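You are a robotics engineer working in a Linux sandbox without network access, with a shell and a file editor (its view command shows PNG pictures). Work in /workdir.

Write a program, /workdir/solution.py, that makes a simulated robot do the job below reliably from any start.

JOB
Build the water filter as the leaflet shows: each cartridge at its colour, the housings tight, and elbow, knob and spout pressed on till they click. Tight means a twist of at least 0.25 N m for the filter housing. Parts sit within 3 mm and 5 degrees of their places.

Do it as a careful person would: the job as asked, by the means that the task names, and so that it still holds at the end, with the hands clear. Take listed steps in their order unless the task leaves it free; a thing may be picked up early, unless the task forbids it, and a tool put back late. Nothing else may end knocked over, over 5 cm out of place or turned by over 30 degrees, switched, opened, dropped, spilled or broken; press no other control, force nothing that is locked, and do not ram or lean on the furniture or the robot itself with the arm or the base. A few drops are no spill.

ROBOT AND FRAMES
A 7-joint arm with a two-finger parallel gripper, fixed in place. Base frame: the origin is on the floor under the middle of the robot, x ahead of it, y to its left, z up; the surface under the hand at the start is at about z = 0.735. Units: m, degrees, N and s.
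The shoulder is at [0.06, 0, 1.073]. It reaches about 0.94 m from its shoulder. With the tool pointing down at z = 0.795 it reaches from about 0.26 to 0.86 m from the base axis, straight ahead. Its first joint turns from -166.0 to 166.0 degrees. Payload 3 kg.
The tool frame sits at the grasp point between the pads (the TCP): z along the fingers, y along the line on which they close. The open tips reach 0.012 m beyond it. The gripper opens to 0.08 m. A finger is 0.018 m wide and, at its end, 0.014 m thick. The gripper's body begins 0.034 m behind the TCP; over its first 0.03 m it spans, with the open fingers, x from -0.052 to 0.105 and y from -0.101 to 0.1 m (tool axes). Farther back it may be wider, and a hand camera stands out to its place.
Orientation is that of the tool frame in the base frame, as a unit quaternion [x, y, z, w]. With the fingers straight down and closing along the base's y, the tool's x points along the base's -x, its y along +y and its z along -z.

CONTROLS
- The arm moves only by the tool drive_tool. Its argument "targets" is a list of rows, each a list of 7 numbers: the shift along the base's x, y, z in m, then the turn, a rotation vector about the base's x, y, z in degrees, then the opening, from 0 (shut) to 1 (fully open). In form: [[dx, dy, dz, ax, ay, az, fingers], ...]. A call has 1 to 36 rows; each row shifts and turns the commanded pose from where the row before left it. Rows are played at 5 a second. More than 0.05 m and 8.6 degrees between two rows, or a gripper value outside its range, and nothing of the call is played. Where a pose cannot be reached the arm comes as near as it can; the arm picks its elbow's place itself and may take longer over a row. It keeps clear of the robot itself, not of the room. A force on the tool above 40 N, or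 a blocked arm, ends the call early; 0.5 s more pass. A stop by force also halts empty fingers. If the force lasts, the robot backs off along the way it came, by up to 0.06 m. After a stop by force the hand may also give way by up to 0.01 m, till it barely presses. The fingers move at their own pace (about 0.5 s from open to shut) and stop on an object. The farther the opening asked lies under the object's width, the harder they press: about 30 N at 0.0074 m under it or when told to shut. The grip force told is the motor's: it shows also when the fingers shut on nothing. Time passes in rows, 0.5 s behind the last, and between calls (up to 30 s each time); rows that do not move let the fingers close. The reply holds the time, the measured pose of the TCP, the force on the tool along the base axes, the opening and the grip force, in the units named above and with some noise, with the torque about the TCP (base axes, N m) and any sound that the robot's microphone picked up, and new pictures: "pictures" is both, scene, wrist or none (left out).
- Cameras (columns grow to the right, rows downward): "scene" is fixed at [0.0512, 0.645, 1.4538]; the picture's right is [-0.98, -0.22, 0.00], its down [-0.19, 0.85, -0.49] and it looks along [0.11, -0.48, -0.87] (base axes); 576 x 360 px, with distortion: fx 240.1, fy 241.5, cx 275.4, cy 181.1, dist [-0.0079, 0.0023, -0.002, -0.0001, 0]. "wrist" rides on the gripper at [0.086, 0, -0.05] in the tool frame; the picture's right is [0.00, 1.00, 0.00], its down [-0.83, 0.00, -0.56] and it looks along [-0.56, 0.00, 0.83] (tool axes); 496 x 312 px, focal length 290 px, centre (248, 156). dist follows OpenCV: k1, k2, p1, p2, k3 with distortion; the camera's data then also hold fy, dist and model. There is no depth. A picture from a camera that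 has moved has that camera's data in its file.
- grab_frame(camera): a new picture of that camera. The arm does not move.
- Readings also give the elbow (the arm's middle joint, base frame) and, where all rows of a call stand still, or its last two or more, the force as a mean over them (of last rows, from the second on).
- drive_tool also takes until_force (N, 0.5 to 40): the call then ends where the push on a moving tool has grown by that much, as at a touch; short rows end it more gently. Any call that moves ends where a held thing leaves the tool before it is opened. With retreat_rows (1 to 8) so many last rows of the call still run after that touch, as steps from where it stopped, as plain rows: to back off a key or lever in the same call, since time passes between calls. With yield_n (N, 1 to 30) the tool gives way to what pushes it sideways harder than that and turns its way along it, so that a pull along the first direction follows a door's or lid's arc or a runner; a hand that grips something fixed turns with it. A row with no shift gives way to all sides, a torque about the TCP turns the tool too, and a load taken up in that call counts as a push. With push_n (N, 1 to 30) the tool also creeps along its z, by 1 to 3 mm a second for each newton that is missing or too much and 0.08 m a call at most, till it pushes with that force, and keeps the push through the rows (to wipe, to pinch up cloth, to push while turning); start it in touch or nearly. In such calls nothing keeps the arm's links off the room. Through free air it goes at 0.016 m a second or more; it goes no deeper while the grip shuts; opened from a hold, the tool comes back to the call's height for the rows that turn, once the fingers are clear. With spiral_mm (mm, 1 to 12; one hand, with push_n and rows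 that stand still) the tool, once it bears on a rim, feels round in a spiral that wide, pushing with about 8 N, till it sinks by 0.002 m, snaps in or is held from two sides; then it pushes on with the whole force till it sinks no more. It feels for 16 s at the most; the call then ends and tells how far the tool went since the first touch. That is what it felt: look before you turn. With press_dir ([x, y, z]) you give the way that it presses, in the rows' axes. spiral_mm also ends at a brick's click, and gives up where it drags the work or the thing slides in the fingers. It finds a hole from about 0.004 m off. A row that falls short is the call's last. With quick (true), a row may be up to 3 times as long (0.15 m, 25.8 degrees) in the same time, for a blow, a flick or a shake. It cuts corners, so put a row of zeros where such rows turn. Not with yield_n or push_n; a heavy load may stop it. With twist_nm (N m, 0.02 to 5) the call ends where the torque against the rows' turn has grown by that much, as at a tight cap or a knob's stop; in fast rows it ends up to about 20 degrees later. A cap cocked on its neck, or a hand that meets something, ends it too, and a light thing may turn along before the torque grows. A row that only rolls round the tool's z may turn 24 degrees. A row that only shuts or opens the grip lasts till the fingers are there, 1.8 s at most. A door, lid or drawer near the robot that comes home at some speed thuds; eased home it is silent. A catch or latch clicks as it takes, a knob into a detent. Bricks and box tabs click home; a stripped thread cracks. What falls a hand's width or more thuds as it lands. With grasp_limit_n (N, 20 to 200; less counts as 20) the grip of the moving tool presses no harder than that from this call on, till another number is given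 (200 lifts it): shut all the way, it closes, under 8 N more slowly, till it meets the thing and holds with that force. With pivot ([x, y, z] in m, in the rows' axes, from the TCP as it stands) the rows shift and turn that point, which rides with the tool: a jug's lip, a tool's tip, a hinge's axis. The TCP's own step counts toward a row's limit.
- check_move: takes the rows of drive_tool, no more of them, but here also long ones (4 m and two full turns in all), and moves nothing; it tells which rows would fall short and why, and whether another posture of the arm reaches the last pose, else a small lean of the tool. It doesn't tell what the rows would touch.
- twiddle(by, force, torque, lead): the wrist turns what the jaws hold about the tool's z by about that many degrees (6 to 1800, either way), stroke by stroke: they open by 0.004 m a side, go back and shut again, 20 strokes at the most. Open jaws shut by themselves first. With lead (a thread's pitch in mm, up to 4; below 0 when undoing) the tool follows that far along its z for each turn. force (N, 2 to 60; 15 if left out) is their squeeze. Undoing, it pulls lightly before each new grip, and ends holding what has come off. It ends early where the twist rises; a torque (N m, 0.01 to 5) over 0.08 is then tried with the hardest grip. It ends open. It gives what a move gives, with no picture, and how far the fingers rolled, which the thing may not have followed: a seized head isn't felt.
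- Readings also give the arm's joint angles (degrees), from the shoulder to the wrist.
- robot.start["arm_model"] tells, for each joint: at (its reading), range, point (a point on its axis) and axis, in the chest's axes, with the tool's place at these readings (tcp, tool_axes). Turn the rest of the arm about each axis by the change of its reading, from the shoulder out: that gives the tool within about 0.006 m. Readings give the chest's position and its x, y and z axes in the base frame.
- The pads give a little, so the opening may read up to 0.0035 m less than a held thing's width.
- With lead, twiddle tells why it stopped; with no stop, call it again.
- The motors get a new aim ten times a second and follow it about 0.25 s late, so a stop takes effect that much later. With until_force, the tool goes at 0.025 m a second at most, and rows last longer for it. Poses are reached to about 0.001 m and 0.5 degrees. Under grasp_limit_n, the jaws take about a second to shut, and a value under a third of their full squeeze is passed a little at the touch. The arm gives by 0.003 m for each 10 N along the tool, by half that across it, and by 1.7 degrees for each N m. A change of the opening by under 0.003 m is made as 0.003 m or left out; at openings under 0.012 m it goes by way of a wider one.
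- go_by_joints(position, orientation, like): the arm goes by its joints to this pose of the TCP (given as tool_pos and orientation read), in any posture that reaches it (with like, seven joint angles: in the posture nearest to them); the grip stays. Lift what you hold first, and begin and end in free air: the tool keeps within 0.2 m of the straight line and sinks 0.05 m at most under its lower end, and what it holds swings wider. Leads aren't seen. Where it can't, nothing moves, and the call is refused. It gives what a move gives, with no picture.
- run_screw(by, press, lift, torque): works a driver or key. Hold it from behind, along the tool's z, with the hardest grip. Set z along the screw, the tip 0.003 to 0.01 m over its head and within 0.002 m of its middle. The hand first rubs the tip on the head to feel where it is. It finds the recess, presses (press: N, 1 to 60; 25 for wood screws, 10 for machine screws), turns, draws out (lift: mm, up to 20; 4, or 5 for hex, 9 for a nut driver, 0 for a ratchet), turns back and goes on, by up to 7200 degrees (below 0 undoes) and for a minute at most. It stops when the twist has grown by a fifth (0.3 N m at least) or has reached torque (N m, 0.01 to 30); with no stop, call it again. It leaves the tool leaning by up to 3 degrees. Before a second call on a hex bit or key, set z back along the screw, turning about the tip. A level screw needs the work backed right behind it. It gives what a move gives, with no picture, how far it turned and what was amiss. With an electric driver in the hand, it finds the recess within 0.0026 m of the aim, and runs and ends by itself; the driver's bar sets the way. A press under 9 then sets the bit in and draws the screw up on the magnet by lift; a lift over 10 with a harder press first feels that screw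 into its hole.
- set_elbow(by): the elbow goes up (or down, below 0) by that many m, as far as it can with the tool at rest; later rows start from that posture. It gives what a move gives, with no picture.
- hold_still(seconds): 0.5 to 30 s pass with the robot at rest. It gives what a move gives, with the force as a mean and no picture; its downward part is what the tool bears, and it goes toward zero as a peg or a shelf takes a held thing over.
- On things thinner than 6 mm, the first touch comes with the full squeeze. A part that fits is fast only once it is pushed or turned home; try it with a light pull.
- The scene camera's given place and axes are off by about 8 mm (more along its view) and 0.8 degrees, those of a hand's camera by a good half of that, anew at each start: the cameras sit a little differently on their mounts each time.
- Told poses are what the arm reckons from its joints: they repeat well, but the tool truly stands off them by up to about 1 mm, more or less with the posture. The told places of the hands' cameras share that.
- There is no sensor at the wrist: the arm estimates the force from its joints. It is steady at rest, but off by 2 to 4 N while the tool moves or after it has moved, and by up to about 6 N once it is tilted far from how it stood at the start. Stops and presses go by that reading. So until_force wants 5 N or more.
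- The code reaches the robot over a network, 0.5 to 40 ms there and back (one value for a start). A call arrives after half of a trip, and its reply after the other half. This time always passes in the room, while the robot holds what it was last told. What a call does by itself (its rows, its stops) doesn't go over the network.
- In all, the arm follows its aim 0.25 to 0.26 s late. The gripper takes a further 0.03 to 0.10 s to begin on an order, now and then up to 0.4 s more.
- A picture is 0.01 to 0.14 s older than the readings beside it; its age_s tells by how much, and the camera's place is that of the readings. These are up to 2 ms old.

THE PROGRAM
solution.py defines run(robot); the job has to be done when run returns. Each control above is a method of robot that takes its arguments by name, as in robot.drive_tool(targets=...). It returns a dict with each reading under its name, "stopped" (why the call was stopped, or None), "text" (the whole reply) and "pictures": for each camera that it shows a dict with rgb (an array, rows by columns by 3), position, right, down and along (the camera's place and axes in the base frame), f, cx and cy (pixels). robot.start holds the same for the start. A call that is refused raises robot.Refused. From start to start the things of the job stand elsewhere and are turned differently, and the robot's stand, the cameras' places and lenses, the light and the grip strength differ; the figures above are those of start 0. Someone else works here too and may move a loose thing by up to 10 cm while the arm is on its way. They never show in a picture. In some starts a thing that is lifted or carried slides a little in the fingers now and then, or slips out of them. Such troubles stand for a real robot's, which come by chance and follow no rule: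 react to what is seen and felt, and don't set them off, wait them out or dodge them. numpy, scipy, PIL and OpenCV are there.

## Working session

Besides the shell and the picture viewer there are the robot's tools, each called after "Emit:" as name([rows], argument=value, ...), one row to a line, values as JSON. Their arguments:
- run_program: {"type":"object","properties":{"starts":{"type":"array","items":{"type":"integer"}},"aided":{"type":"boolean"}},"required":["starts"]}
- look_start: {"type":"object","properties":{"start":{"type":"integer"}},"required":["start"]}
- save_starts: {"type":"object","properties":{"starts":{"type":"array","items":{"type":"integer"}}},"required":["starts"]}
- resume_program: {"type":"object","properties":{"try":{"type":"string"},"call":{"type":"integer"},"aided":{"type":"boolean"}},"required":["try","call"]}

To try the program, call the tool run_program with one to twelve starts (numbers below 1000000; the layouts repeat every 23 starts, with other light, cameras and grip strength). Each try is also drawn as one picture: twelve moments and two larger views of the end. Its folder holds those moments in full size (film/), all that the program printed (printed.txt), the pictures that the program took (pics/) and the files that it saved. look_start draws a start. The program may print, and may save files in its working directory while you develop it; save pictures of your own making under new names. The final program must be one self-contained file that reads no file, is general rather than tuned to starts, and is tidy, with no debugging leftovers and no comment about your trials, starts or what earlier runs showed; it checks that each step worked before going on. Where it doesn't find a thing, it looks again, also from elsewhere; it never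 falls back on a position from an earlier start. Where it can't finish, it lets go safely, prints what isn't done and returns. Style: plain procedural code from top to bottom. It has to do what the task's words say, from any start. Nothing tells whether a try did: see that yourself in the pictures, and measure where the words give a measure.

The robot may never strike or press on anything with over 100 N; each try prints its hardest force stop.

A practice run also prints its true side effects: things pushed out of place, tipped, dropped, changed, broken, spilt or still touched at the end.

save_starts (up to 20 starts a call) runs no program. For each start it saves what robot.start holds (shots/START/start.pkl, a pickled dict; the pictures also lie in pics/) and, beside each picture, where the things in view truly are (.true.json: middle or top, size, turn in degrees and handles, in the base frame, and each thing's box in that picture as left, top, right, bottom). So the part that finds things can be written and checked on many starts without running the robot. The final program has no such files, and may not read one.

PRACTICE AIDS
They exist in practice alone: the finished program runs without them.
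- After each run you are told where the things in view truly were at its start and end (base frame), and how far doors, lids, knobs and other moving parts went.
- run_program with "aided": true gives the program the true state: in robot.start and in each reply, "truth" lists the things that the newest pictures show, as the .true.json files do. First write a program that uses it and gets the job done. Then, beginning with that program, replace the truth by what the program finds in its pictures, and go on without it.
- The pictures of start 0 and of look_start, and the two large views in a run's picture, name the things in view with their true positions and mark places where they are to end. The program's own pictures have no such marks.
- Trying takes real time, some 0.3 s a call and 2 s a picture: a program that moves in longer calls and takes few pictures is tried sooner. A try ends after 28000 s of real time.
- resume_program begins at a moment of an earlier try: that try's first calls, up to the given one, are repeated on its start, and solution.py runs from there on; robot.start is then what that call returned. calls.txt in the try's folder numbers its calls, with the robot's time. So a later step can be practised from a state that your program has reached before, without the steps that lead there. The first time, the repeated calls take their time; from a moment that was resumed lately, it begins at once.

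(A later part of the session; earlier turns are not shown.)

```bash
cd /workdir && cat src/40_motion.py src/50_pictures.py
```

```text
# ---------------------------------------------------------------------------- moving


def tool_pose(job):
    pose = shift(*(1000 * np.array(job['reply']['tool_pos'])))
    pose[:3, :3] = Rotation.from_quat(job['reply']['orientation']).as_matrix()
    return pose


def separation(poses, pose):
    """How far poses lie from another, with a degree counting as two millimetres."""
    turns = Rotation.from_matrix(poses[..., :3, :3] @ pose[:3, :3].T).magnitude()
    return np.hypot(np.linalg.norm(poses[..., :3, 3] - pose[:3, 3], axis=-1), 2 * np.degrees(turns))


def follow_aim(job, steps):
    """Keeps count of the commanded pose, from which the next rows will start."""
    aims, stopped, tool = job['aim'][None], job['reply']['stopped'], tool_pose(job)
    for move, rotation in steps:
        shares = np.linspace(0.05, 1, 20)[:, None]
        row = turn(*(shares * rotation).T) @ aims[-1]
        row[:, :3, 3] = aims[-1, :3, 3] + shares * move
        aims = np.vstack([aims, row])
    job['aim'] = aims[np.argmin(separation(aims, tool)) if stopped else -1]
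    if separation(job['aim'], tool) > 5 or 'measured' in (stopped or ''):
        job['aim'] = tool


def drive(job, steps, **options):
    """Plays steps of (shift, turn) with the present opening; tells why the arm stopped early, if it did."""
    for batch in [steps[first:first + 36] for first in range(0, len(steps), 36)]:
        rows = [[*map(float, move / 1000), *map(float, rotation), job['opening'] / 80] for move, rotation in batch]
        job['reply'] = job['robot'].drive_tool(targets=rows, **options)
        job['sounds'] += str(job['reply'].get('heard') or '')
        follow_aim(job, batch)
        if job['held']:
            job['held']['pose'] = tool_pose(job) @ job['grip']
        if job['reply']['stopped']:
            break
    return job['reply']['stopped']


def pause(job, rows=1, **options):
    return drive(job, [(np.zeros(3), np.zeros(3))] * rows, **options)


def set_opening(job, opening):
    """Moves the fingers and tells how far apart they have come to rest."""
    job['opening'] = float(np.clip(opening, 0, 80))
    pause(job)
    return 1000 * job['reply']['gripper_width']


def shut(job):
    """Shuts the fingers, once more if a jolt halts them, and tells how far apart they have come to rest."""
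    for _ in range(3):
        width = set_opening(job, 0)
        if not job['reply']['stopped']:
            break
    return width


def trust_readings(job, share):
    """In free air, draws the count of the commanded pose a share of the way to the measured one."""
    move, rotation = step_between(job['aim'], tool_pose(job))
    place = job['aim'][:3, 3] + share * move
    job['aim'] = turn(*share * rotation) @ job['aim']
    job['aim'][:3, 3] = place


def move_straight(job, goal, pace=30.0, **options):
    move, rotation = step_between(job['aim'], goal)
    count = int(max(np.ceil(np.linalg.norm(move) / pace), np.ceil(np.linalg.norm(rotation) / 7), 1))
    stopped = drive(job, [(move / count, rotation / count)] * count, **options)
    trust_readings(job, 0 if stopped else 0.4)
    return stopped


def rise(job, height, **options):
    return move_straight(job, shift(z=height) @ job['aim'], 12, **options)


def polar_lengths(corners):
    """Lengths of the legs between rows of polar values, with turns counted as lengths too."""
    return np.abs(np.diff(corners, axis=0) / [np.degrees(1 / corners[:, 1].max()), 1, 1, 0.3, 0.25, 0.25]).max(1)


def route(job, goal):
    """Tool poses that lead to a goal over everything in between, with a held part kept low; None if there is no room."""
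    solids, points = obstacles(job), hand_points(job)
    ends = np.array([polar(job['aim']), polar(goal)])
    line = np.linspace(*ends, int(polar_lengths(ends * [1, 1, 0, 1, 1, 1])[0] / 12) + 2)
    line[1:-1, 2] = ends[:, 2].min() if job['held'] else ends[:, 2].max()
    plan, spare = carry(from_polar(line), points[::7])[..., :2], clearance(from_polar(ends), solids, points) - 2
    wanted = np.minimum(*[spare[end] + 0.3 * np.linalg.norm(plan - plan[end], axis=2).max(1) for end in (0, -1)])
    for _ in range(24):
        tight = clearance(drawn_in(line), solids, points) < np.minimum(wanted, 22)
        if not tight[1:-1].any():
            break
        line[1:-1, 2] += 15 * tight[1:-1] * (line[1:-1, 2] < 1180)
        line[:, 2] = np.minimum(np.maximum.accumulate(line[:, 2]), np.maximum.accumulate(line[::-1, 2])[::-1])
    line[:, 2] = maximum_filter1d(line[:, 2], 3)
    corners = np.vstack([ends[0], line, ends[1]])
    marks = np.r_[0, np.cumsum(polar_lengths(corners) + 1e-6)]
    samples = np.linspace(0, marks[-1], int(marks[-1] / 5) + 2)
    path = drawn_in(np.stack([np.interp(samples, marks, column) for column in corners.T], 1))
    path[[0, -1]] = job['aim'], goal
    return path if clearance(path, solids, points).min() >= min(*spare, 3) else None


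def steps_along(path, pace):
    """Cuts a path into rows that start and end gently."""
    moves = np.linalg.norm(np.diff(path[:, :3, 3], axis=0), axis=1)
    turns = Rotation.from_matrix(path[1:, :3, :3] @ path[:-1, :3, :3].transpose(0, 2, 1)).magnitude()
    marks = np.r_[0, np.cumsum(np.maximum(moves / pace, np.degrees(turns) / 6) + 1e-9)]
    sizes = np.r_[0.5, np.ones(int(marks[-1])), 0.5]
    picks = np.searchsorted(marks, np.cumsum(sizes)[:-1] / sizes.sum() * marks[-1])
    poses = path[np.r_[0, picks, len(path) - 1]]
    return [step_between(a, b) for a, b in zip(poses, poses[1:])]


def hand_points(job):
    """Points, in the tool's frame, on the hand and on what it holds."""
    points = [BODY_POINTS, finger_points(1000 * job['reply']['gripper_width'])]
    if job['held']:
        points += [carry(job['grip'], skin(piece, 0)) for piece in job['held']['shape']]
    return np.vstack(points)


def lost_hold(job):
    """Whether the part that was held has left the fingers."""
    return bool(job['held']) and 1000 * job['reply']['gripper_width'] < 0.35 * job['gripped']


def travel(job, goal):
    """Takes the tool and what it holds to a pose in free air; tells whether it got there."""
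    for _ in range(3):
        path = route(job, goal)
        if path is None:
            print('!! travel: no route', SPY.n)  # DEBUG
            return False
        stopped = drive(job, steps_along(path, 24 if job['held'] else 38))
        if lost_hold(job):
            return False
        if 'force' in (stopped or ''):
            print('!! travel: bumped', SPY.n, stopped[:70])  # DEBUG
            rise(job, 25, until_force=15)
            return False
        arrived = separation(tool_pose(job), goal) < 3
        trust_readings(job, 0.75 if arrived else 1)
        if arrived and not stopped:
            return True
    return separation(tool_pose(job), goal) < 5

# ---------------------------------------------------------------------------- pictures


FINGER_EDGES = np.array([[(9, side * 49.1, z), (0, 0, 1)] for side in (-1, 1) for z in range(-4, 8)] +
                        [[(9, side * y, 9), (0, 1, 0)] for side in (-1, 1) for y in np.arange(41, 47, 0.5)],
                        float).transpose(1, 0, 2)


def read_picture(reply):
    """The wrist picture of a reply, the tool's pose, and a mask of the pixels that the fingers leave free."""
    picture = reply['pictures']['wrist']
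    axes = np.eye(4)
    axes[:3, :3] = Rotation.from_matrix(np.array([picture[axis] for axis in ('right', 'down', 'along')]).T).as_matrix()
    tool = axes @ inverse(CAMERA_MOUNT)
    tool[:3, 3] = 1000 * np.array(reply['tool_pos'])
    rgb = np.asarray(picture['rgb'], np.float32) / 255
    view = {'rgb': rgb, 'tool': tool, 'focal': picture['f'], 'centre': np.array([picture['cx'], picture['cy']]) - 0.5,
            'free': np.ones(rgb.shape[:2], np.float32)}
    for side in (-1, 1):
        corners = box_points((-12, 12), side * (500 * reply['gripper_width'] + np.array([-5, 24])), (-20, 14))
        paint(view['free'], project(view, CAMERA_MOUNT, corners), 0)
    return view


def paint(image, pixels, value):
    cv2.fillConvexPoly(image, cv2.convexHull(np.round(np.clip(pixels, -2e4, 2e4)).astype(np.int32)), value)


def camera_of(job, view):
    return view['tool'] @ job['mount']


def project(view, camera, points):
    local = (points - camera[:3, 3]) @ camera[:3, :3]
    return local[..., :2] / np.maximum(local[..., 2:], 1.0) * view['focal'] + view['centre']


def sample(image, pixels):
    """Values of an image between its pixels; zero outside it."""
    flat = pixels.reshape(-1, 2)
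    rows = np.resize(flat, (len(flat) // 1000 + 1, 1000, 2)).astype(np.float32)
    values = cv2.remap(image, rows, None, cv2.INTER_LINEAR).reshape((-1,) + image.shape[2:])
    return values[:len(flat)].reshape(pixels.shape[:-1] + image.shape[2:])


def slab_span(origin, directions, half):
    directions = np.where(np.abs(directions) < 1e-9, 1e-9, directions)
    a, b = (-half - origin) / directions, (half - origin) / directions
    return np.minimum(a, b), np.maximum(a, b)


def round_span(origin, directions, radius):
    a, b = np.sum(directions ** 2, 1) + 1e-12, directions @ origin
    square = b * b - a * (origin @ origin - radius ** 2)
    root = np.sqrt(np.maximum(square, 0))
    return np.where(square > 0, (-b - root) / a, np.inf), np.where(square > 0, (-b + root) / a, -np.inf)


def hidden(eye, points, solids, swell):
    """Which points lie behind one of the solids, each taken larger by swell."""
    behind = np.zeros(len(points), bool)
    for solid in solids:
        origin = (eye - solid['pose'][:3, 3]) @ solid['pose'][:3, :3]
        directions = (points - eye) @ solid['pose'][:3, :3]
        half = np.array(solid['half']) + swell - solid.get('rounding', 0) / 3
        if len(half) == 3:
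            enter, leave = slab_span(origin, directions, half)
            enter, leave = enter.max(1), leave.min(1)
        else:
            enter, leave = slab_span(origin[2], directions[:, 2], half[1])
            first, last = round_span(origin[:2], directions[:, :2], half[0])
            enter, leave = np.maximum(enter, first), np.minimum(leave, last)
            if solid['bore']:
                first, last = round_span(origin[:2], directions[:, :2], solid['bore'] - swell)
                enter = np.where((first <= enter) & (last > enter), last, enter)
        behind |= (enter < leave) & (enter < 1) & (leave > 0)
    return behind


def outline(solid, eye):
    """Points on the edges that a solid shows to an eye, and the way in which each edge runs."""
    eye = carry(inverse(solid['pose']), eye)
    points, runs = [np.zeros((0, 3))], [np.zeros((0, 3))]
    if len(solid['half']) == 3:
        rounding, axes = solid['rounding'], np.eye(3)
        half = np.array(solid['half']) - rounding
        for k, a, b in zip(*grid(range(3), (-1, 1), (-1, 1))):
            faces = np.array([a * axes[k - 1], b * axes[k - 2]])
            corner = faces.sum(0) * half
            if half[k] > 8 and np.prod(faces @ (eye - corner) - rounding) < 0:
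                out = unit(np.cross(axes[k], eye - corner))
                along = np.linspace(-0.92, 0.92, int(half[k] / 5) + 2)[:, None] * half[k] * axes[k]
                points.append(corner + rounding * out * np.sign(out @ faces.sum(0)) + along)
                runs.append(np.tile(axes[k], (len(along), 1)))
    else:
        radius, half = solid['half']
        if 'sides' in solid['edges'] and np.hypot(*eye[:2]) > 1.5 * radius:
            heights = np.linspace(-0.8, 0.8, int(half / 2) + 2) * half
            for sign in (-1, 1):
                angle = np.arctan2(eye[1], eye[0]) + sign * np.arccos(radius / np.hypot(*eye[:2]))
                points.append([radius * np.cos(angle), radius * np.sin(angle), 0] + heights[:, None] * UP)
                runs.append(np.tile(UP, (len(heights), 1)))
        for name, height in (('foot', -half), ('top', half)):
            for rim in (radius, solid['bore'])[:1 + ('bore' in solid['edges'])] * (name in solid['edges']):
                angle = np.linspace(0, 2 * np.pi, int(rim) + 14, endpoint=False)
                points.append(np.c_[rim * np.cos(angle), rim * np.sin(angle), np.full(len(angle), height)])
                runs.append(np.c_[-np.sin(angle), np.cos(angle), 0 * angle])
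    return carry(solid['pose'], np.vstack(points)), np.vstack(runs) @ solid['pose'][:3, :3].T


def visible_outline(thing, others, view, camera):
    own = solids_of([thing])
    points, runs = map(np.vstack, zip(*[outline(solid, camera[:3, 3]) for solid in own]))
    pixels = project(view, camera, points)
    inside = (np.abs(pixels - view['centre']) < view['centre'] - 4).all(1) & (sample(view['free'], pixels) > 0.99)
    points, runs = points[inside], runs[inside]
    if len(points):
        covers = [solid for solid in others if gaps(points[0] + np.linspace(0, 1, 8)[:, None] * (camera[:3, 3] - points[0]),
                                                    [solid]).min() < np.ptp(points, axis=0).sum() + 40]
        clear = ~hidden(camera[:3, 3], points, own, -0.3) & ~hidden(camera[:3, 3], points, covers, 1.0)
        points, runs = points[clear], runs[clear]
    return points, runs


def find_edges(view, camera, points, runs, window):
    """Offset in pixels from each model edge to the picture's edge near it, its weight, and its gradient in space."""
    pixels = project(view, camera, points)
    normals = unit(project(view, camera, points + 0.1 * runs) - pixels)[:, ::-1] * [1, -1]
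    offsets = np.arange(-window - 1, window + 1.01, 0.25)
    profile = sample(view['rgb'], pixels[:, None] + offsets[:, None] * normals[:, None])
    slope = np.linalg.norm(profile[:, 6:] - profile[:, :-6], axis=2)
    offsets = offsets[3:-3]
    peaks = (slope[:, 1:-1] >= slope[:, :-2]) & (slope[:, 1:-1] >= slope[:, 2:])
    best = np.argmax(peaks * slope[:, 1:-1] * np.exp(-0.5 * (offsets[1:-1] / window) ** 2), 1) + 1
    rows = np.arange(len(points))
    strength = slope[rows, best] * peaks[rows, best - 1]
    crest = np.maximum(slope - 0.7 * slope[rows, best, None], 0) * (np.abs(offsets - offsets[best, None]) < 1.1) + 1e-9
    local = (points - camera[:3, 3]) @ camera[:3, :3]
    gradient = np.c_[normals, -np.sum(normals * local[:, :2], 1) / local[:, 2]] * view['focal'] / local[:, 2:]
    return crest @ offsets / crest.sum(1), np.clip((strength - 0.025) / 0.08, 0, 1), gradient @ camera[:3, :3].T


def leverage(frame, points, gradient):
    """How far edges move in the picture for a shift along, and a turn about, each axis of a frame."""
    turning = np.radians(np.cross(points - frame[:3, 3], gradient))
    return np.c_[gradient @ frame[:3, :3], turning @ frame[:3, :3]]


def nudge(values):
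    return shift(*values[:3]) @ turn(*values[3:])


def fit(job, views, things, leeway, windows=(5, 3, 2, 1.5, 1.5), frames=None, fingers=None):
    """Moves things till their outlines lie on the pictures' edges.

    leeway tells how far each is expected to shift along and turn about the axes of its frame.
    Given a picture of the open fingers, it also moves the camera on its mount.
    Returns for each thing the share of its visible outline that has found an edge.
    """
    frames = frames or [shift(*solids_of([thing])[0]['pose'][:3, 3]) for thing in things]
    starts, mount = [thing['pose'] for thing in things], job['mount']
    mount_leeway = [1e-4] * 6 if fingers is None else [5, 5, 5, 0.6, 0.6, 0.6]
    stiffness = 1 / np.r_[np.tile(leeway, len(things)), mount_leeway] ** 2
    values = np.zeros(len(stiffness))
    for window in windows:
        blocks, owners = [], []
        for index, thing in enumerate(things):
            others = solids_of([other for other in things_but(job, thing, job['held']) if other['kind'] != 'board'])
            for view in views:
                camera = camera_of(job, view)
                points, runs = visible_outline(thing, others, view, camera)
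                if len(points) > 5:
                    offset, weight, gradient = find_edges(view, camera, points, runs, window)
                    rows = np.zeros((len(points), len(values)))
                    rows[:, 6 * index:6 * index + 6] = leverage(frames[index] @ shift(*values[6 * index:][:3]), points, gradient)
                    rows[:, -6:] = -leverage(camera, points, gradient)
                    blocks.append(np.c_[rows, offset, weight])
                    owners += [index] * len(points)
        if not blocks:
            return [0.0] * len(things)
        if fingers is not None and window <= 5:
            offset, weight, gradient = find_edges(fingers, job['mount'], *FINGER_EDGES, window)
            blocks.append(np.c_[np.zeros((len(offset), len(values) - 6)), -leverage(job['mount'], FINGER_EDGES[0], gradient),
                                offset, 4 * weight])
            owners += [-1] * len(offset)
        table = np.vstack(blocks)
        rows, offset, weight = table[:, :-2], table[:, -2], table[:, -1]
        step = np.zeros(len(values))
        for _ in range(8):
            trust = weight / (1 + ((offset - rows @ step) / (window / 3)) ** 2)
            step = np.linalg.solve(rows.T * trust @ rows + np.diag(stiffness), rows.T @ (trust * offset) - stiffness * values)
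        values += step
        job['mount'] = mount @ nudge(values[-6:])
        for index, thing in enumerate(things):
            thing['pose'] = frames[index] @ nudge(values[6 * index:][:6]) @ inverse(frames[index]) @ starts[index]
    found = (np.abs(offset - rows @ step) < 0.9) & (weight > 0.2)
    return [found[np.array(owners) == index].sum() / max(owners.count(index), 20) for index in range(len(things))]
```

```bash
cd /workdir && cat src/60_finding.py src/65_looking.py
```

```text
# ---------------------------------------------------------------------------- finding things


def ramp(values, zero, one):
    return np.clip((values - zero) / (one - zero), 0, 1).astype(np.float32)


def measure_light(job, views):
    """Takes the colour of white and the warmth of the wood from the pictures."""
    pixels = np.vstack([view['rgb'][::3, ::3][view['free'][::3, ::3] > 0] for view in views])
    darkest = pixels.min(1)
    white = np.median(pixels[darkest >= np.percentile(darkest, 95)], 0)
    job['balance'] = (white.mean() / white).astype(np.float32)
    pixels = pixels * job['balance'] + 0.03
    warmth = np.log(pixels[:, 0] / pixels[:, 2])
    job['warmth'] = np.median(warmth[warmth > 0.3])


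def colour_maps(job, view):
    """For each colour, how well each pixel of a picture matches it."""
    if 'colours' not in view:
        red, green, blue = cv2.split(cv2.GaussianBlur(view['rgb'], (0, 0), 0.7) * job['balance'] + np.float32(0.03))
        warmth, light = np.log(red / blue) / job['warmth'], (red + green + blue) / 3
        yellow = (green - blue) / np.maximum(red - blue, 0.02)
        neutral = ramp(warmth, 0.5, 0.25) * ramp(warmth, -0.9, -0.55)
        wood = ramp(warmth, 0.15, 0.35)
        busy = np.hypot(*[cv2.Sobel(np.log(light), cv2.CV_32F, k, 1 - k) / 8 for k in (0, 1)])
        maps = {
            'white': neutral * ramp(light, 0.35, 0.55), 'grey': neutral * ramp(light, 0.18, 0.3),
            'black': ramp(warmth, 0.7, 0.4) * ramp(warmth, -1.2, -0.8) * ramp(light, 0.38, 0.26),
            'clear': ramp(warmth, 0.5, 0.25), 'blue': ramp(warmth, -0.45, -0.9),
            'orange': ramp(warmth, 1.3, 1.6) * ramp(red - blue, 0.2, 0.35),
            'pine': wood * ramp(yellow, 0.45, 0.53), 'walnut': wood * ramp(yellow, 0.53, 0.45),
            'chrome': ramp(cv2.GaussianBlur(busy, (0, 0), 1.2), 0.025, 0.09)}
        view['colours'] = {colour: match.astype(np.float16) for colour, match in maps.items()}
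    return view['colours']


def silhouette(job, view, solid, swell):
    """Mask of the pixels that a solid, taken larger by swell, covers in a picture."""
    camera, mask = camera_of(job, view), np.zeros_like(view['free'])
    half = np.array(solid['half']) + swell
    if len(half) == 3:
        corners = box_points(*[np.linspace(-h, h, 5) for h in half])
    else:
        angle, height = grid(np.radians(np.arange(0, 360, 30)), (-half[1], half[1]))
        corners = np.c_[half[0] * np.cos(angle), half[0] * np.sin(angle), height]
    corners = carry(solid['pose'], corners)
    ahead = (corners - camera[:3, 3]) @ camera[:3, 2] > 5
    if ahead.any():
        paint(mask, project(view, camera, corners[ahead]), 1)
    return mask


def unexplained(job, view, known):
    """Mask of the pixels that neither the fingers nor the known things account for."""
    mask = view['free'].copy()
    for solid in solids_of([thing for thing in known if thing['kind'] != 'board']):
        plain = solid['colour'] in ('white', 'black', 'blue', 'orange', 'pine')
        mask *= 1 - silhouette(job, view, solid, 3) * (colour_maps(job, view)[solid['colour']] if plain else 1)
    return mask


def belief(job, views, masks, colour, points):
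    """How far the pictures agree that there is this colour at the points."""
    total, seen = 0.1, 0.5
    for view, mask in zip(views, masks):
        pair = sample(cv2.merge([colour_maps(job, view)[colour] * mask, mask]), project(view, camera_of(job, view), points))
        total, seen = total + pair[..., 0], seen + pair[..., 1]
    return total / seen


def skin(piece, swell):
    """Points on the walls of a piece that is taken larger or smaller by swell."""
    if len(piece['half']) == 3:
        x, y, z = piece['half']
        points = box_points(np.linspace(-1, 1, 9) * (x + swell), np.linspace(-1, 1, 7) * (y + swell), (-1, 0, 1))
        return carry(piece['pose'], points[points[:, 2] == 0] + UP * z / 2)
    radius, half = piece['half']
    if piece['bore'] > 0.7 * radius and half < 5:
        rings = [(radius + swell, 0), (piece['bore'] - swell, 0)] if swell > 0 else [((radius + piece['bore']) / 2, 0)]
    else:
        ends = max(half + min(swell, 0), 0)
        rings = [(max(radius + swell, 0), z) for z in np.linspace(-ends, ends, int(half / 12) + 2)]
        rings += [(radius / 2, side * (half + swell)) for side in (-1, 1) if swell > 0]
    angle = np.linspace(0, 2 * np.pi, 4 + 2 * int(radius / 6), endpoint=False)
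    return carry(piece['pose'], np.vstack([np.c_[r * np.cos(angle), r * np.sin(angle), z + 0 * angle] for r, z in rings]))


def probes(thing, margin):
    """For each telling colour of a thing: points that should show it, and points around it that should not."""
    shape, found = thing['shape'], []
    for colour in ('white', 'blue') if thing['kind'] == 'base' else dict.fromkeys(piece['colour'] for piece in shape):
        pieces = [piece for piece in shape if piece['colour'] == colour]
        inner = np.vstack([skin(piece, -0.7 * margin) for piece in pieces])
        outer = np.vstack([skin(piece, margin) for piece in pieces])
        outer = outer[gaps(outer, shape if colour == 'clear' else pieces) > 0.8 * margin]
        found.append((colour, inner, outer, 1.0 if len(inner) > 25 or len(shape) == 1 else 0.4))
    return found


def likeness(job, views, masks, thing, poses, margin, quick=False):
    """How much the pictures look as if a thing had each of the poses, from zero to one."""
    scores, weights = [], []
    for colour, inner, outer, weight in probes(thing, margin):
        if quick:
            inner, outer = inner[::len(inner) // 5 + 1], outer[::len(outer) // 5 + 1]
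        scores.append(belief(job, views, masks, colour, carry(poses, inner)).mean(1) -
                      0.7 * belief(job, views, masks, colour, carry(poses, outer)).mean(1))
        weights.append(weight)
    return np.average(scores, 0, weights)


def ground_height(job, places):
    """Height of what a thing at each of the places would rest on."""
    height = np.full(len(places), TABLE)
    for thing in job['things']:
        if thing['kind'] in ('board', 'rest', 'base', 'stand'):
            slab = solids_of([thing])[0]
            local = (places[:, :2] - slab['pose'][:2, 3]) @ slab['pose'][:2, :2]
            over = (np.abs(local) < slab['half'][:2]).all(1)
            height[over] = np.maximum(height[over], slab['pose'][2, 3] + slab['half'][2])
    return height


def resting_ways(kind):
    """The ways in which a thing can rest, likeliest first, each as poses on level ground around the origin."""
    yaws = turn(z=np.arange(0, 360, 10))
    if kind not in LENGTHS:
        return [turn(z=np.arange(0, 360, 4))]
    if kind == 'seal':
        leaning = yaws[::2, None] @ turn(y=[-12, -21, -35, -50, -65, -80]) @ shift(SHAPES[kind][0]['half'][0])
        return [shift(z=[0]), shift(z=[BOSS_TOP - SLAB]), leaning.reshape(-1, 4, 4)]
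    if kind == 'spout':
        return [yaws @ shift(z=9) @ turn(y=90) @ turn(z=spin) @ shift(0, 0, -85) for spin in (0, 180)]
    radius, length = SHAPES[kind][0]['half'][0], LENGTHS[kind]
    lying = yaws @ shift(z=radius) @ turn(y=90) @ shift(z=-length / 2)
    if kind == 'elbow':
        return [yaws, *[lying @ turn(z=spin) for spin in (-100, 100, 0)], yaws @ shift(z=length) @ turn(x=180)]
    return [yaws[:1], lying[:18] if kind in CARTRIDGES else lying]


def upright(thing):
    return abs(thing['pose'][2, 2]) > np.cos(np.radians(2))


def rests_level(thing):
    """Whether a thing is taken to rest flat on the ground, so that only its place and heading have to be found."""
    return thing['kind'] == 'knob' or upright(thing) and thing['kind'] != 'spout'


def refit(job, views, thing, windows=(4, 3, 2, 1.5)):
    """Fits a thing's pose to the pictures and tells how well its outline matches."""
    level = rests_level(thing)
    height = 0.3 if thing['kind'] in LENGTHS else 0.01
    edges = fit(job, views, [thing], [4, 4, height, 0.01, 0.01, 5] if level else [4, 4, 4, 4, 4, 6], windows)[0]
    if not level:
        ground = ground_height(job, carry(thing['pose'], skin(thing['shape'][0], 0))).min()
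        thing['pose'] = shift(z=np.clip(ground - heights_of(thing)[0], 0, 1.5)) @ thing['pose']
    return edges


def polish(thing, merit, spread, frame, count=150):
    """Tries ever smaller changes of a thing's pose, along the axes of a frame, and keeps those of most merit."""
    random = np.random.default_rng(0)
    for scale in (1, 0.7, 0.5, 0.3, 0.15):
        changes = np.vstack([np.zeros(6), scale * random.normal(size=(count, 6)) * spread])
        poses = frame @ shift(*changes[:, :3].T) @ turn(*changes[:, 3:].T) @ inverse(frame) @ thing['pose']
        thing['pose'] = poses[np.argmax(merit(poses))]


def edge_merit(job, views, thing):
    """A measure, for poses near a held thing's own, of how much of its outline lies on edges in all the pictures."""
    view, camera = views[-1], camera_of(job, views[-1])
    points, runs = visible_outline(thing, [], view, camera)
    normals = unit(project(view, camera, points + 0.1 * runs) - project(view, camera, points))[:, ::-1] * [1, -1]
    points = carry(inverse(thing['pose']), points)
    smooth = [cv2.GaussianBlur(other['rgb'], (0, 0), 1.5) for other in views]
    slopes = [[cv2.Sobel(rgb, cv2.CV_32F, 1 - k, k) / 8 * view['free'][..., None] for k in (0, 1)] for rgb in smooth]

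    def merit(poses):
        pixels = project(view, camera, carry(poses, points))
        across = [sum(sample(slope[k], pixels) * normals[:, k, None] for k in (0, 1)) for slope in slopes]
        return np.tanh(np.linalg.norm(across, axis=-1).min(0) / 0.05).sum(1) / max(len(points), 20)
    return merit


def promising(job, views, masks, kind, ways, places):
    """Those of the places at which the pictures show a thing's colour."""
    if kind == 'board':
        return places
    flat_ring = kind == 'seal' and len(ways) == 1
    core = carry(ways[0], skin(SHAPES[kind][0], -5)) if flat_ring else [(0, 0, CORE_HEIGHTS.get(kind, 16))]
    colour = SHAPES[kind][kind == 'housing']['colour']
    hint = in_batches(lambda some: belief(job, views, masks, colour, some[:, None] + core).mean(1), places, 20000)
    return places[np.argsort(-hint)[:np.clip(np.sum(hint > 0.5), 1000 if kind == 'base' else 50, 1500)]]


def search(job, views, model, centre, radius):
    """The likeliest thing like a model within a radius that isn't known yet, with a score up to one."""
    kind, masks = model['kind'], [unexplained(job, view, things_but(job, job['held'])) for view in views]
    margin = {'board': 14, 'base': 10}.get(kind, 5)
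    merit = partial(likeness, job, views, masks, model, margin=margin)
    span = np.arange(-radius, radius, 0.8 * margin)
    places = np.stack(grid(centre[0] + span, centre[1] + span, [0]), 1)
    places = places[(np.hypot(*(places - centre)[:, :2].T) < radius) & (np.hypot(*(places - SHOULDER)[:, :2].T) < 1100)]
    places[:, 2] = BOARD if kind in ('board', 'base') else ground_height(job, places)
    if kind == 'stand' and (places[:, 2] > TABLE).any():
        places = places[places[:, 2] > TABLE]
    found = []
    for ways in resting_ways(kind):
        poses = (shift(*promising(job, views, masks, kind, ways, places).T)[:, None] @ ways).reshape(-1, 4, 4)
        poses = poses[np.argsort(-in_batches(partial(merit, quick=True), poses, 20000))[:800]]
        thing = dict(model, pose=poses[np.argmax(merit(poses))])
        spread = [margin / 2, margin / 2, 0, 0, 0, 3] if rests_level(thing) else [2, 2, 2, 3, 3, 4]
        polish(thing, merit, spread, shift(*solids_of([thing])[0]['pose'][:3, 3]))
        edges = refit(job, views, thing, (margin, 0.7 * margin, 3, 2, 1.5))
        found.append(dict(thing, score=edges * merit(thing['pose'][None])[0]))
    return max(found, key=lambda thing: thing['score'] + 0.03 * (thing is found[0]))


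def search_spout(job, views, stand):
    """The spout as it sits on its stand."""
    thing, masks = new_thing('spout'), [unexplained(job, view, things_but(job, stand)) for view in views]
    merit = partial(likeness, job, views, masks, thing, margin=6)
    yaw, lean = grid(np.arange(0, 360, 4), (0, 3, 6))
    poses = stand['pose'] @ shift(z=13.5) @ turn(z=yaw) @ turn(x=lean)
    thing['pose'] = poses[np.argmax(merit(poses))]
    polish(thing, merit, [0.3, 0.3, 0, 1.2, 1.2, 3], stand['pose'] @ shift(z=22))
    edges = fit(job, views, [thing], [0.5, 0.5, 0.8, 2, 2, 3], (4, 3, 2, 1.5))[0]
    return dict(thing, score=edges * merit(thing['pose'][None])[0])


# ---------------------------------------------------------------------------- looking

GOOD_SCORE = 0.27
SURVEY_VIEWS = ((-330, -60, -45, 60, 400), (-330, -60, 45, 60, 400), (-100, -80, 90, 70, 380), (-60, -60, 0, 80, 350),
                (0, -40, -60, 55, 330), (100, -80, -75, 70, 380), (340, -80, -45, 60, 400), (340, -80, 45, 60, 400),
                (100, -60, 30, 45, 380))


def take_picture(job):
    pause(job, pictures='wrist')
    return read_picture(job['reply'])


def past_held(job, view):
    """A picture with the held part blanked out."""
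    masks = [1 - silhouette(job, view, solid, 4) for solid in solids_of([job['held']] if job['held'] else [])]
    return dict(view, free=np.prod([view['free']] + masks, 0))


def viewpoints(target, distance):
    """Tool poses within easy reach that aim the camera at a target, with the yaw, pitch and distance of each."""
    yaw, pitch, scale = grid(np.arange(-90, 181, 15), np.arange(35, 91, 5), (0.85, 1, 1.15, 1.3))
    tools = turn(z=heading(target - SHOULDER) + yaw) @ turn(y=pitch - CAMERA_PITCH) @ DOWN
    cameras = tools @ CAMERA_MOUNT
    tools[:, :3, 3] = target - distance * scale[:, None] * cameras[:, :3, 2] - cameras[:, :3, 3]
    easy = strain(tools) < 0.8
    return tools[easy], yaw[easy], pitch[easy], scale[easy]


def look_from_above(job, target, yaw, pitch, distance):
    """A list with one picture of a place, taken from well above everything; empty if the arm can't get there."""
    tools, yaws, pitches, scales = viewpoints(target, distance)
    costs = np.abs(yaws - yaw) / 30 + np.abs(pitches - pitch) / 15 + 3 * np.abs(scales - 1)
    for tool in [tools[k] for k in np.argsort(costs) if tools[k, 2, 3] > 970][:2]:
        if travel(job, tool):
            return [past_held(job, take_picture(job))]
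    return []


def observe(job, thing, distance, count, target=None):
    """Pictures of a thing, or of one place on it, from several sides on which nothing hides it."""
    target = middle_of(thing) if target is None else target
    tools, _, pitches, scales = viewpoints(target, distance)
    if len(tools):
        free = clearance(tools, obstacles(job), hand_points(job)) > 30
        tools, pitches, scales = tools[free], pitches[free], scales[free]
    eyes = (tools @ CAMERA_MOUNT)[:, :3, 3]
    marks = target + np.array([(0, 0, 0), (12, 0, 5), (-12, 0, 5), (0, 12, 5), (0, -12, 5)])
    rays = marks[:, None] + np.linspace(0.06, 0.8, 16)[:, None] * (eyes[:, None] - marks)[:, :, None]
    costs = 5 * (gaps(rays, obstacles(job, thing)).min(2) < 2).mean(1) + np.abs(pitches - 50) / 40 + 2 * scales + strain(tools)
    views = []
    for _ in range(count + 2):
        if len(views) < count and len(tools):
            here = tool_pose(job)
            best = np.argmin(costs + np.abs(posture(tools)['roll'] - posture(here)['roll']) / 200)
            costs += 3 * ramp(angle_between(eyes - target, eyes[best] - target), 60, 0)
            if travel(job, tools[best]):
                views.append(past_held(job, take_picture(job)))
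    return views


def first_of(job, kind):
    return next(thing for thing in job['things'] if thing['kind'] == kind)


def facing_away(pose):
    """A pose, turned round if need be so that its y leads away from the robot."""
    return pose @ turn(z=180) if carry(inverse(pose), SHOULDER)[1] > 0 else pose


def survey(job):
    """Finds the base, sets the camera's place on the hand right by it, and then finds everything else."""
    for bearings in ((-40, 10, 60), (35, -15, -65)):
        targets = [carry(shift(SHOULDER[0]) @ turn(z=bearing), (680, 0, TABLE)) for bearing in bearings]
        views = [view for target in targets for view in look_from_above(job, target, 0, 60, 580)]
        if not views:
            continue
        measure_light(job, views)
        base = search(job, views, new_thing('base'), np.array([500, 100, 0]), 700)
        for x, y, *view in SURVEY_VIEWS:
            views += look_from_above(job, carry(facing_away(base['pose']), (x, y, 0)), *view)
        measure_light(job, views)
        base = search(job, views, base, base['pose'][:3, 3], 130)
        fingers = dict(views[0], rgb=np.median([view['rgb'] for view in views], 0).astype(np.float32))
        if fit(job, views, [base], [10, 10, 5, 0.02, 0.02, 3], (12, 9, 7, 5, 3, 2, 1.5), fingers=fingers)[0] > 0.5:
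            break
        job['mount'] = CAMERA_MOUNT
    else:
        return False
    job.update(base=base, things=[base], survey=views)
    board = search(job, views, new_thing('board'), base['pose'][:3, 3], 130)
    board['pose'] = facing_away(board['pose'])
    job['things'] += [board, new_thing('leaflet', board['pose'])]
    for kind in ('stand', 'rest', *['seal'] * 3, *['housing'] * 3, 'carbon', 'mineral', 'sediment', 'knob', 'elbow'):
        job['things'].append(search(job, views, new_thing(kind), base['pose'][:3, 3], 620))
    job['things'].append(search_spout(job, views, first_of(job, 'stand')))
    sharp = [thing for thing in job['things'] if thing['kind'] in ('seal', 'knob', *CARTRIDGES)
             and upright(thing) and thing['score'] > GOOD_SCORE]
    fit(job, views, [base] + sharp, [4, 4, 0.3, 0.01, 0.01, 3], (3, 2, 1.5), fingers=fingers)
    for thing in job['things']:
        if thing['kind'] in LENGTHS and thing['score'] < 0.2:
            locate(job, thing)
    return True


def rate(job, views, thing):
    """How well a thing, where it is thought to be, matches the pictures."""
    masks = [unexplained(job, view, things_but(job, thing, job['held'])) for view in views]
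    edges = fit(job, views, [thing], [0.01] * 6, (1.5,))[0]
    return edges * likeness(job, views, masks, thing, thing['pose'][None], 5)[0]


def try_pose(job, views, thing, pose, windows=(6, 4, 3, 2, 1.5)):
    """A copy of a thing, fitted to the pictures from a pose on, with its score."""
    trial = dict(thing, pose=pose)
    edges = refit(job, views, trial, windows)
    return dict(trial, score=rate(job, views, trial) + 0.15 * ramp(edges, 0.65, 0.8))


def hole_shown(job, views, face):
    """How plainly pictures show a dark hole in the middle of the face under a pose; below zero if they show none."""
    rings, total = carry(face, np.multiply.outer((1.5, 8), SPINS[::4, :3, 0])), 0.0
    for view in views:
        camera = camera_of(job, view)
        inner, outer = sample(view['rgb'], project(view, camera, rings)).mean((1, 2)) + 0.02
        facing = unit(face[:3, 3] - camera[:3, 3]) @ face[:3, 2]
        total += ramp(facing, 0.15, 0.5) * np.clip(np.log(outer / inner) - 0.15, -0.15, 0.3)
    return total


def right_way_round(job, views, knob):
    """A knob's pose, or the reverse one, whichever has the hole at its foot; its outline is the same in both."""
    reverse = knob['pose'] @ shift(z=17) @ turn(x=180)
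    foot, top = [hole_shown(job, views, face) for face in (knob['pose'], reverse)]
    print('   hole', round(float(foot), 2), round(float(top), 2), knob['pose'][:3, 2])  # DEBUG
    return reverse if top > foot else knob['pose']


def find_again(job, views, thing, radius):
    """Updates a thing's pose and score from new pictures, if they show it within a radius of its last place."""
    others = dict(job, things=things_but(job, thing))
    found = search(others, views, thing, middle_of(thing), radius)
    options = [found, try_pose(others, views, thing, thing['pose'])]
    if thing['kind'] == 'spout':
        options.append(search_spout(others, views, first_of(job, 'stand')))
    if thing['kind'] == 'base':
        reverse = angle_between(found['pose'][:3, 0], thing['pose'][:3, 0]) > 90
        options[0] = try_pose(others, views, thing, found['pose'] @ turn(z=180 * reverse), (12, 9, 6, 4, 3, 2, 1.5))
    best = max(options, key=lambda option: option['score'])
    print('   find_again', thing['kind'], radius, [round(float(o['score']), 2) for o in options], 'moved', middle_of(best) - middle_of(thing))  # DEBUG
    if best['score'] < GOOD_SCORE * (0.6 if thing['kind'] in ('spout', 'base') else 1):
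        return False
    thing.update(pose=right_way_round(job, views, best) if thing['kind'] == 'knob' else best['pose'], score=best['score'])
    return True


def locate(job, thing):
    """Looks closely at a thing; where it isn't found, looks around it and then over the whole table."""
    distance = {'housing': 270, 'spout': 300, 'base': 380, **dict.fromkeys(CARTRIDGES, 250)}.get(thing['kind'], 200)
    support = {'seal': 'rest', 'spout': 'stand'}.get(thing['kind'])
    for wide in (0, 1, 2, None):
        before, views = middle_of(thing), observe(job, thing, distance, 3)
        if find_again(job, views, thing, 60):
            if support:
                refit(job, views, first_of(job, support))
            if np.linalg.norm(middle_of(thing) - before) < 45:
                return True
        elif wide is not None:
            around = np.r_[before[:2], BOARD]
            if wide == 0:
                places = [(around, yaw, 65, 430) for yaw in (-60, 0, 60)]
            else:
                places = [(carry(facing_away(job['base']['pose']), (x, y - 70 * wide + 70, 0)), yaw * (3 - 2 * wide), pitch, far + 60)
                          for x, y, yaw, pitch, far in SURVEY_VIEWS]
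            views = [view for place in places for view in look_from_above(job, *place)]
            if support:
                find_again(job, views, first_of(job, support), 130)
            find_again(job, views, thing, (220, 700, 900)[wide])
    return False
```

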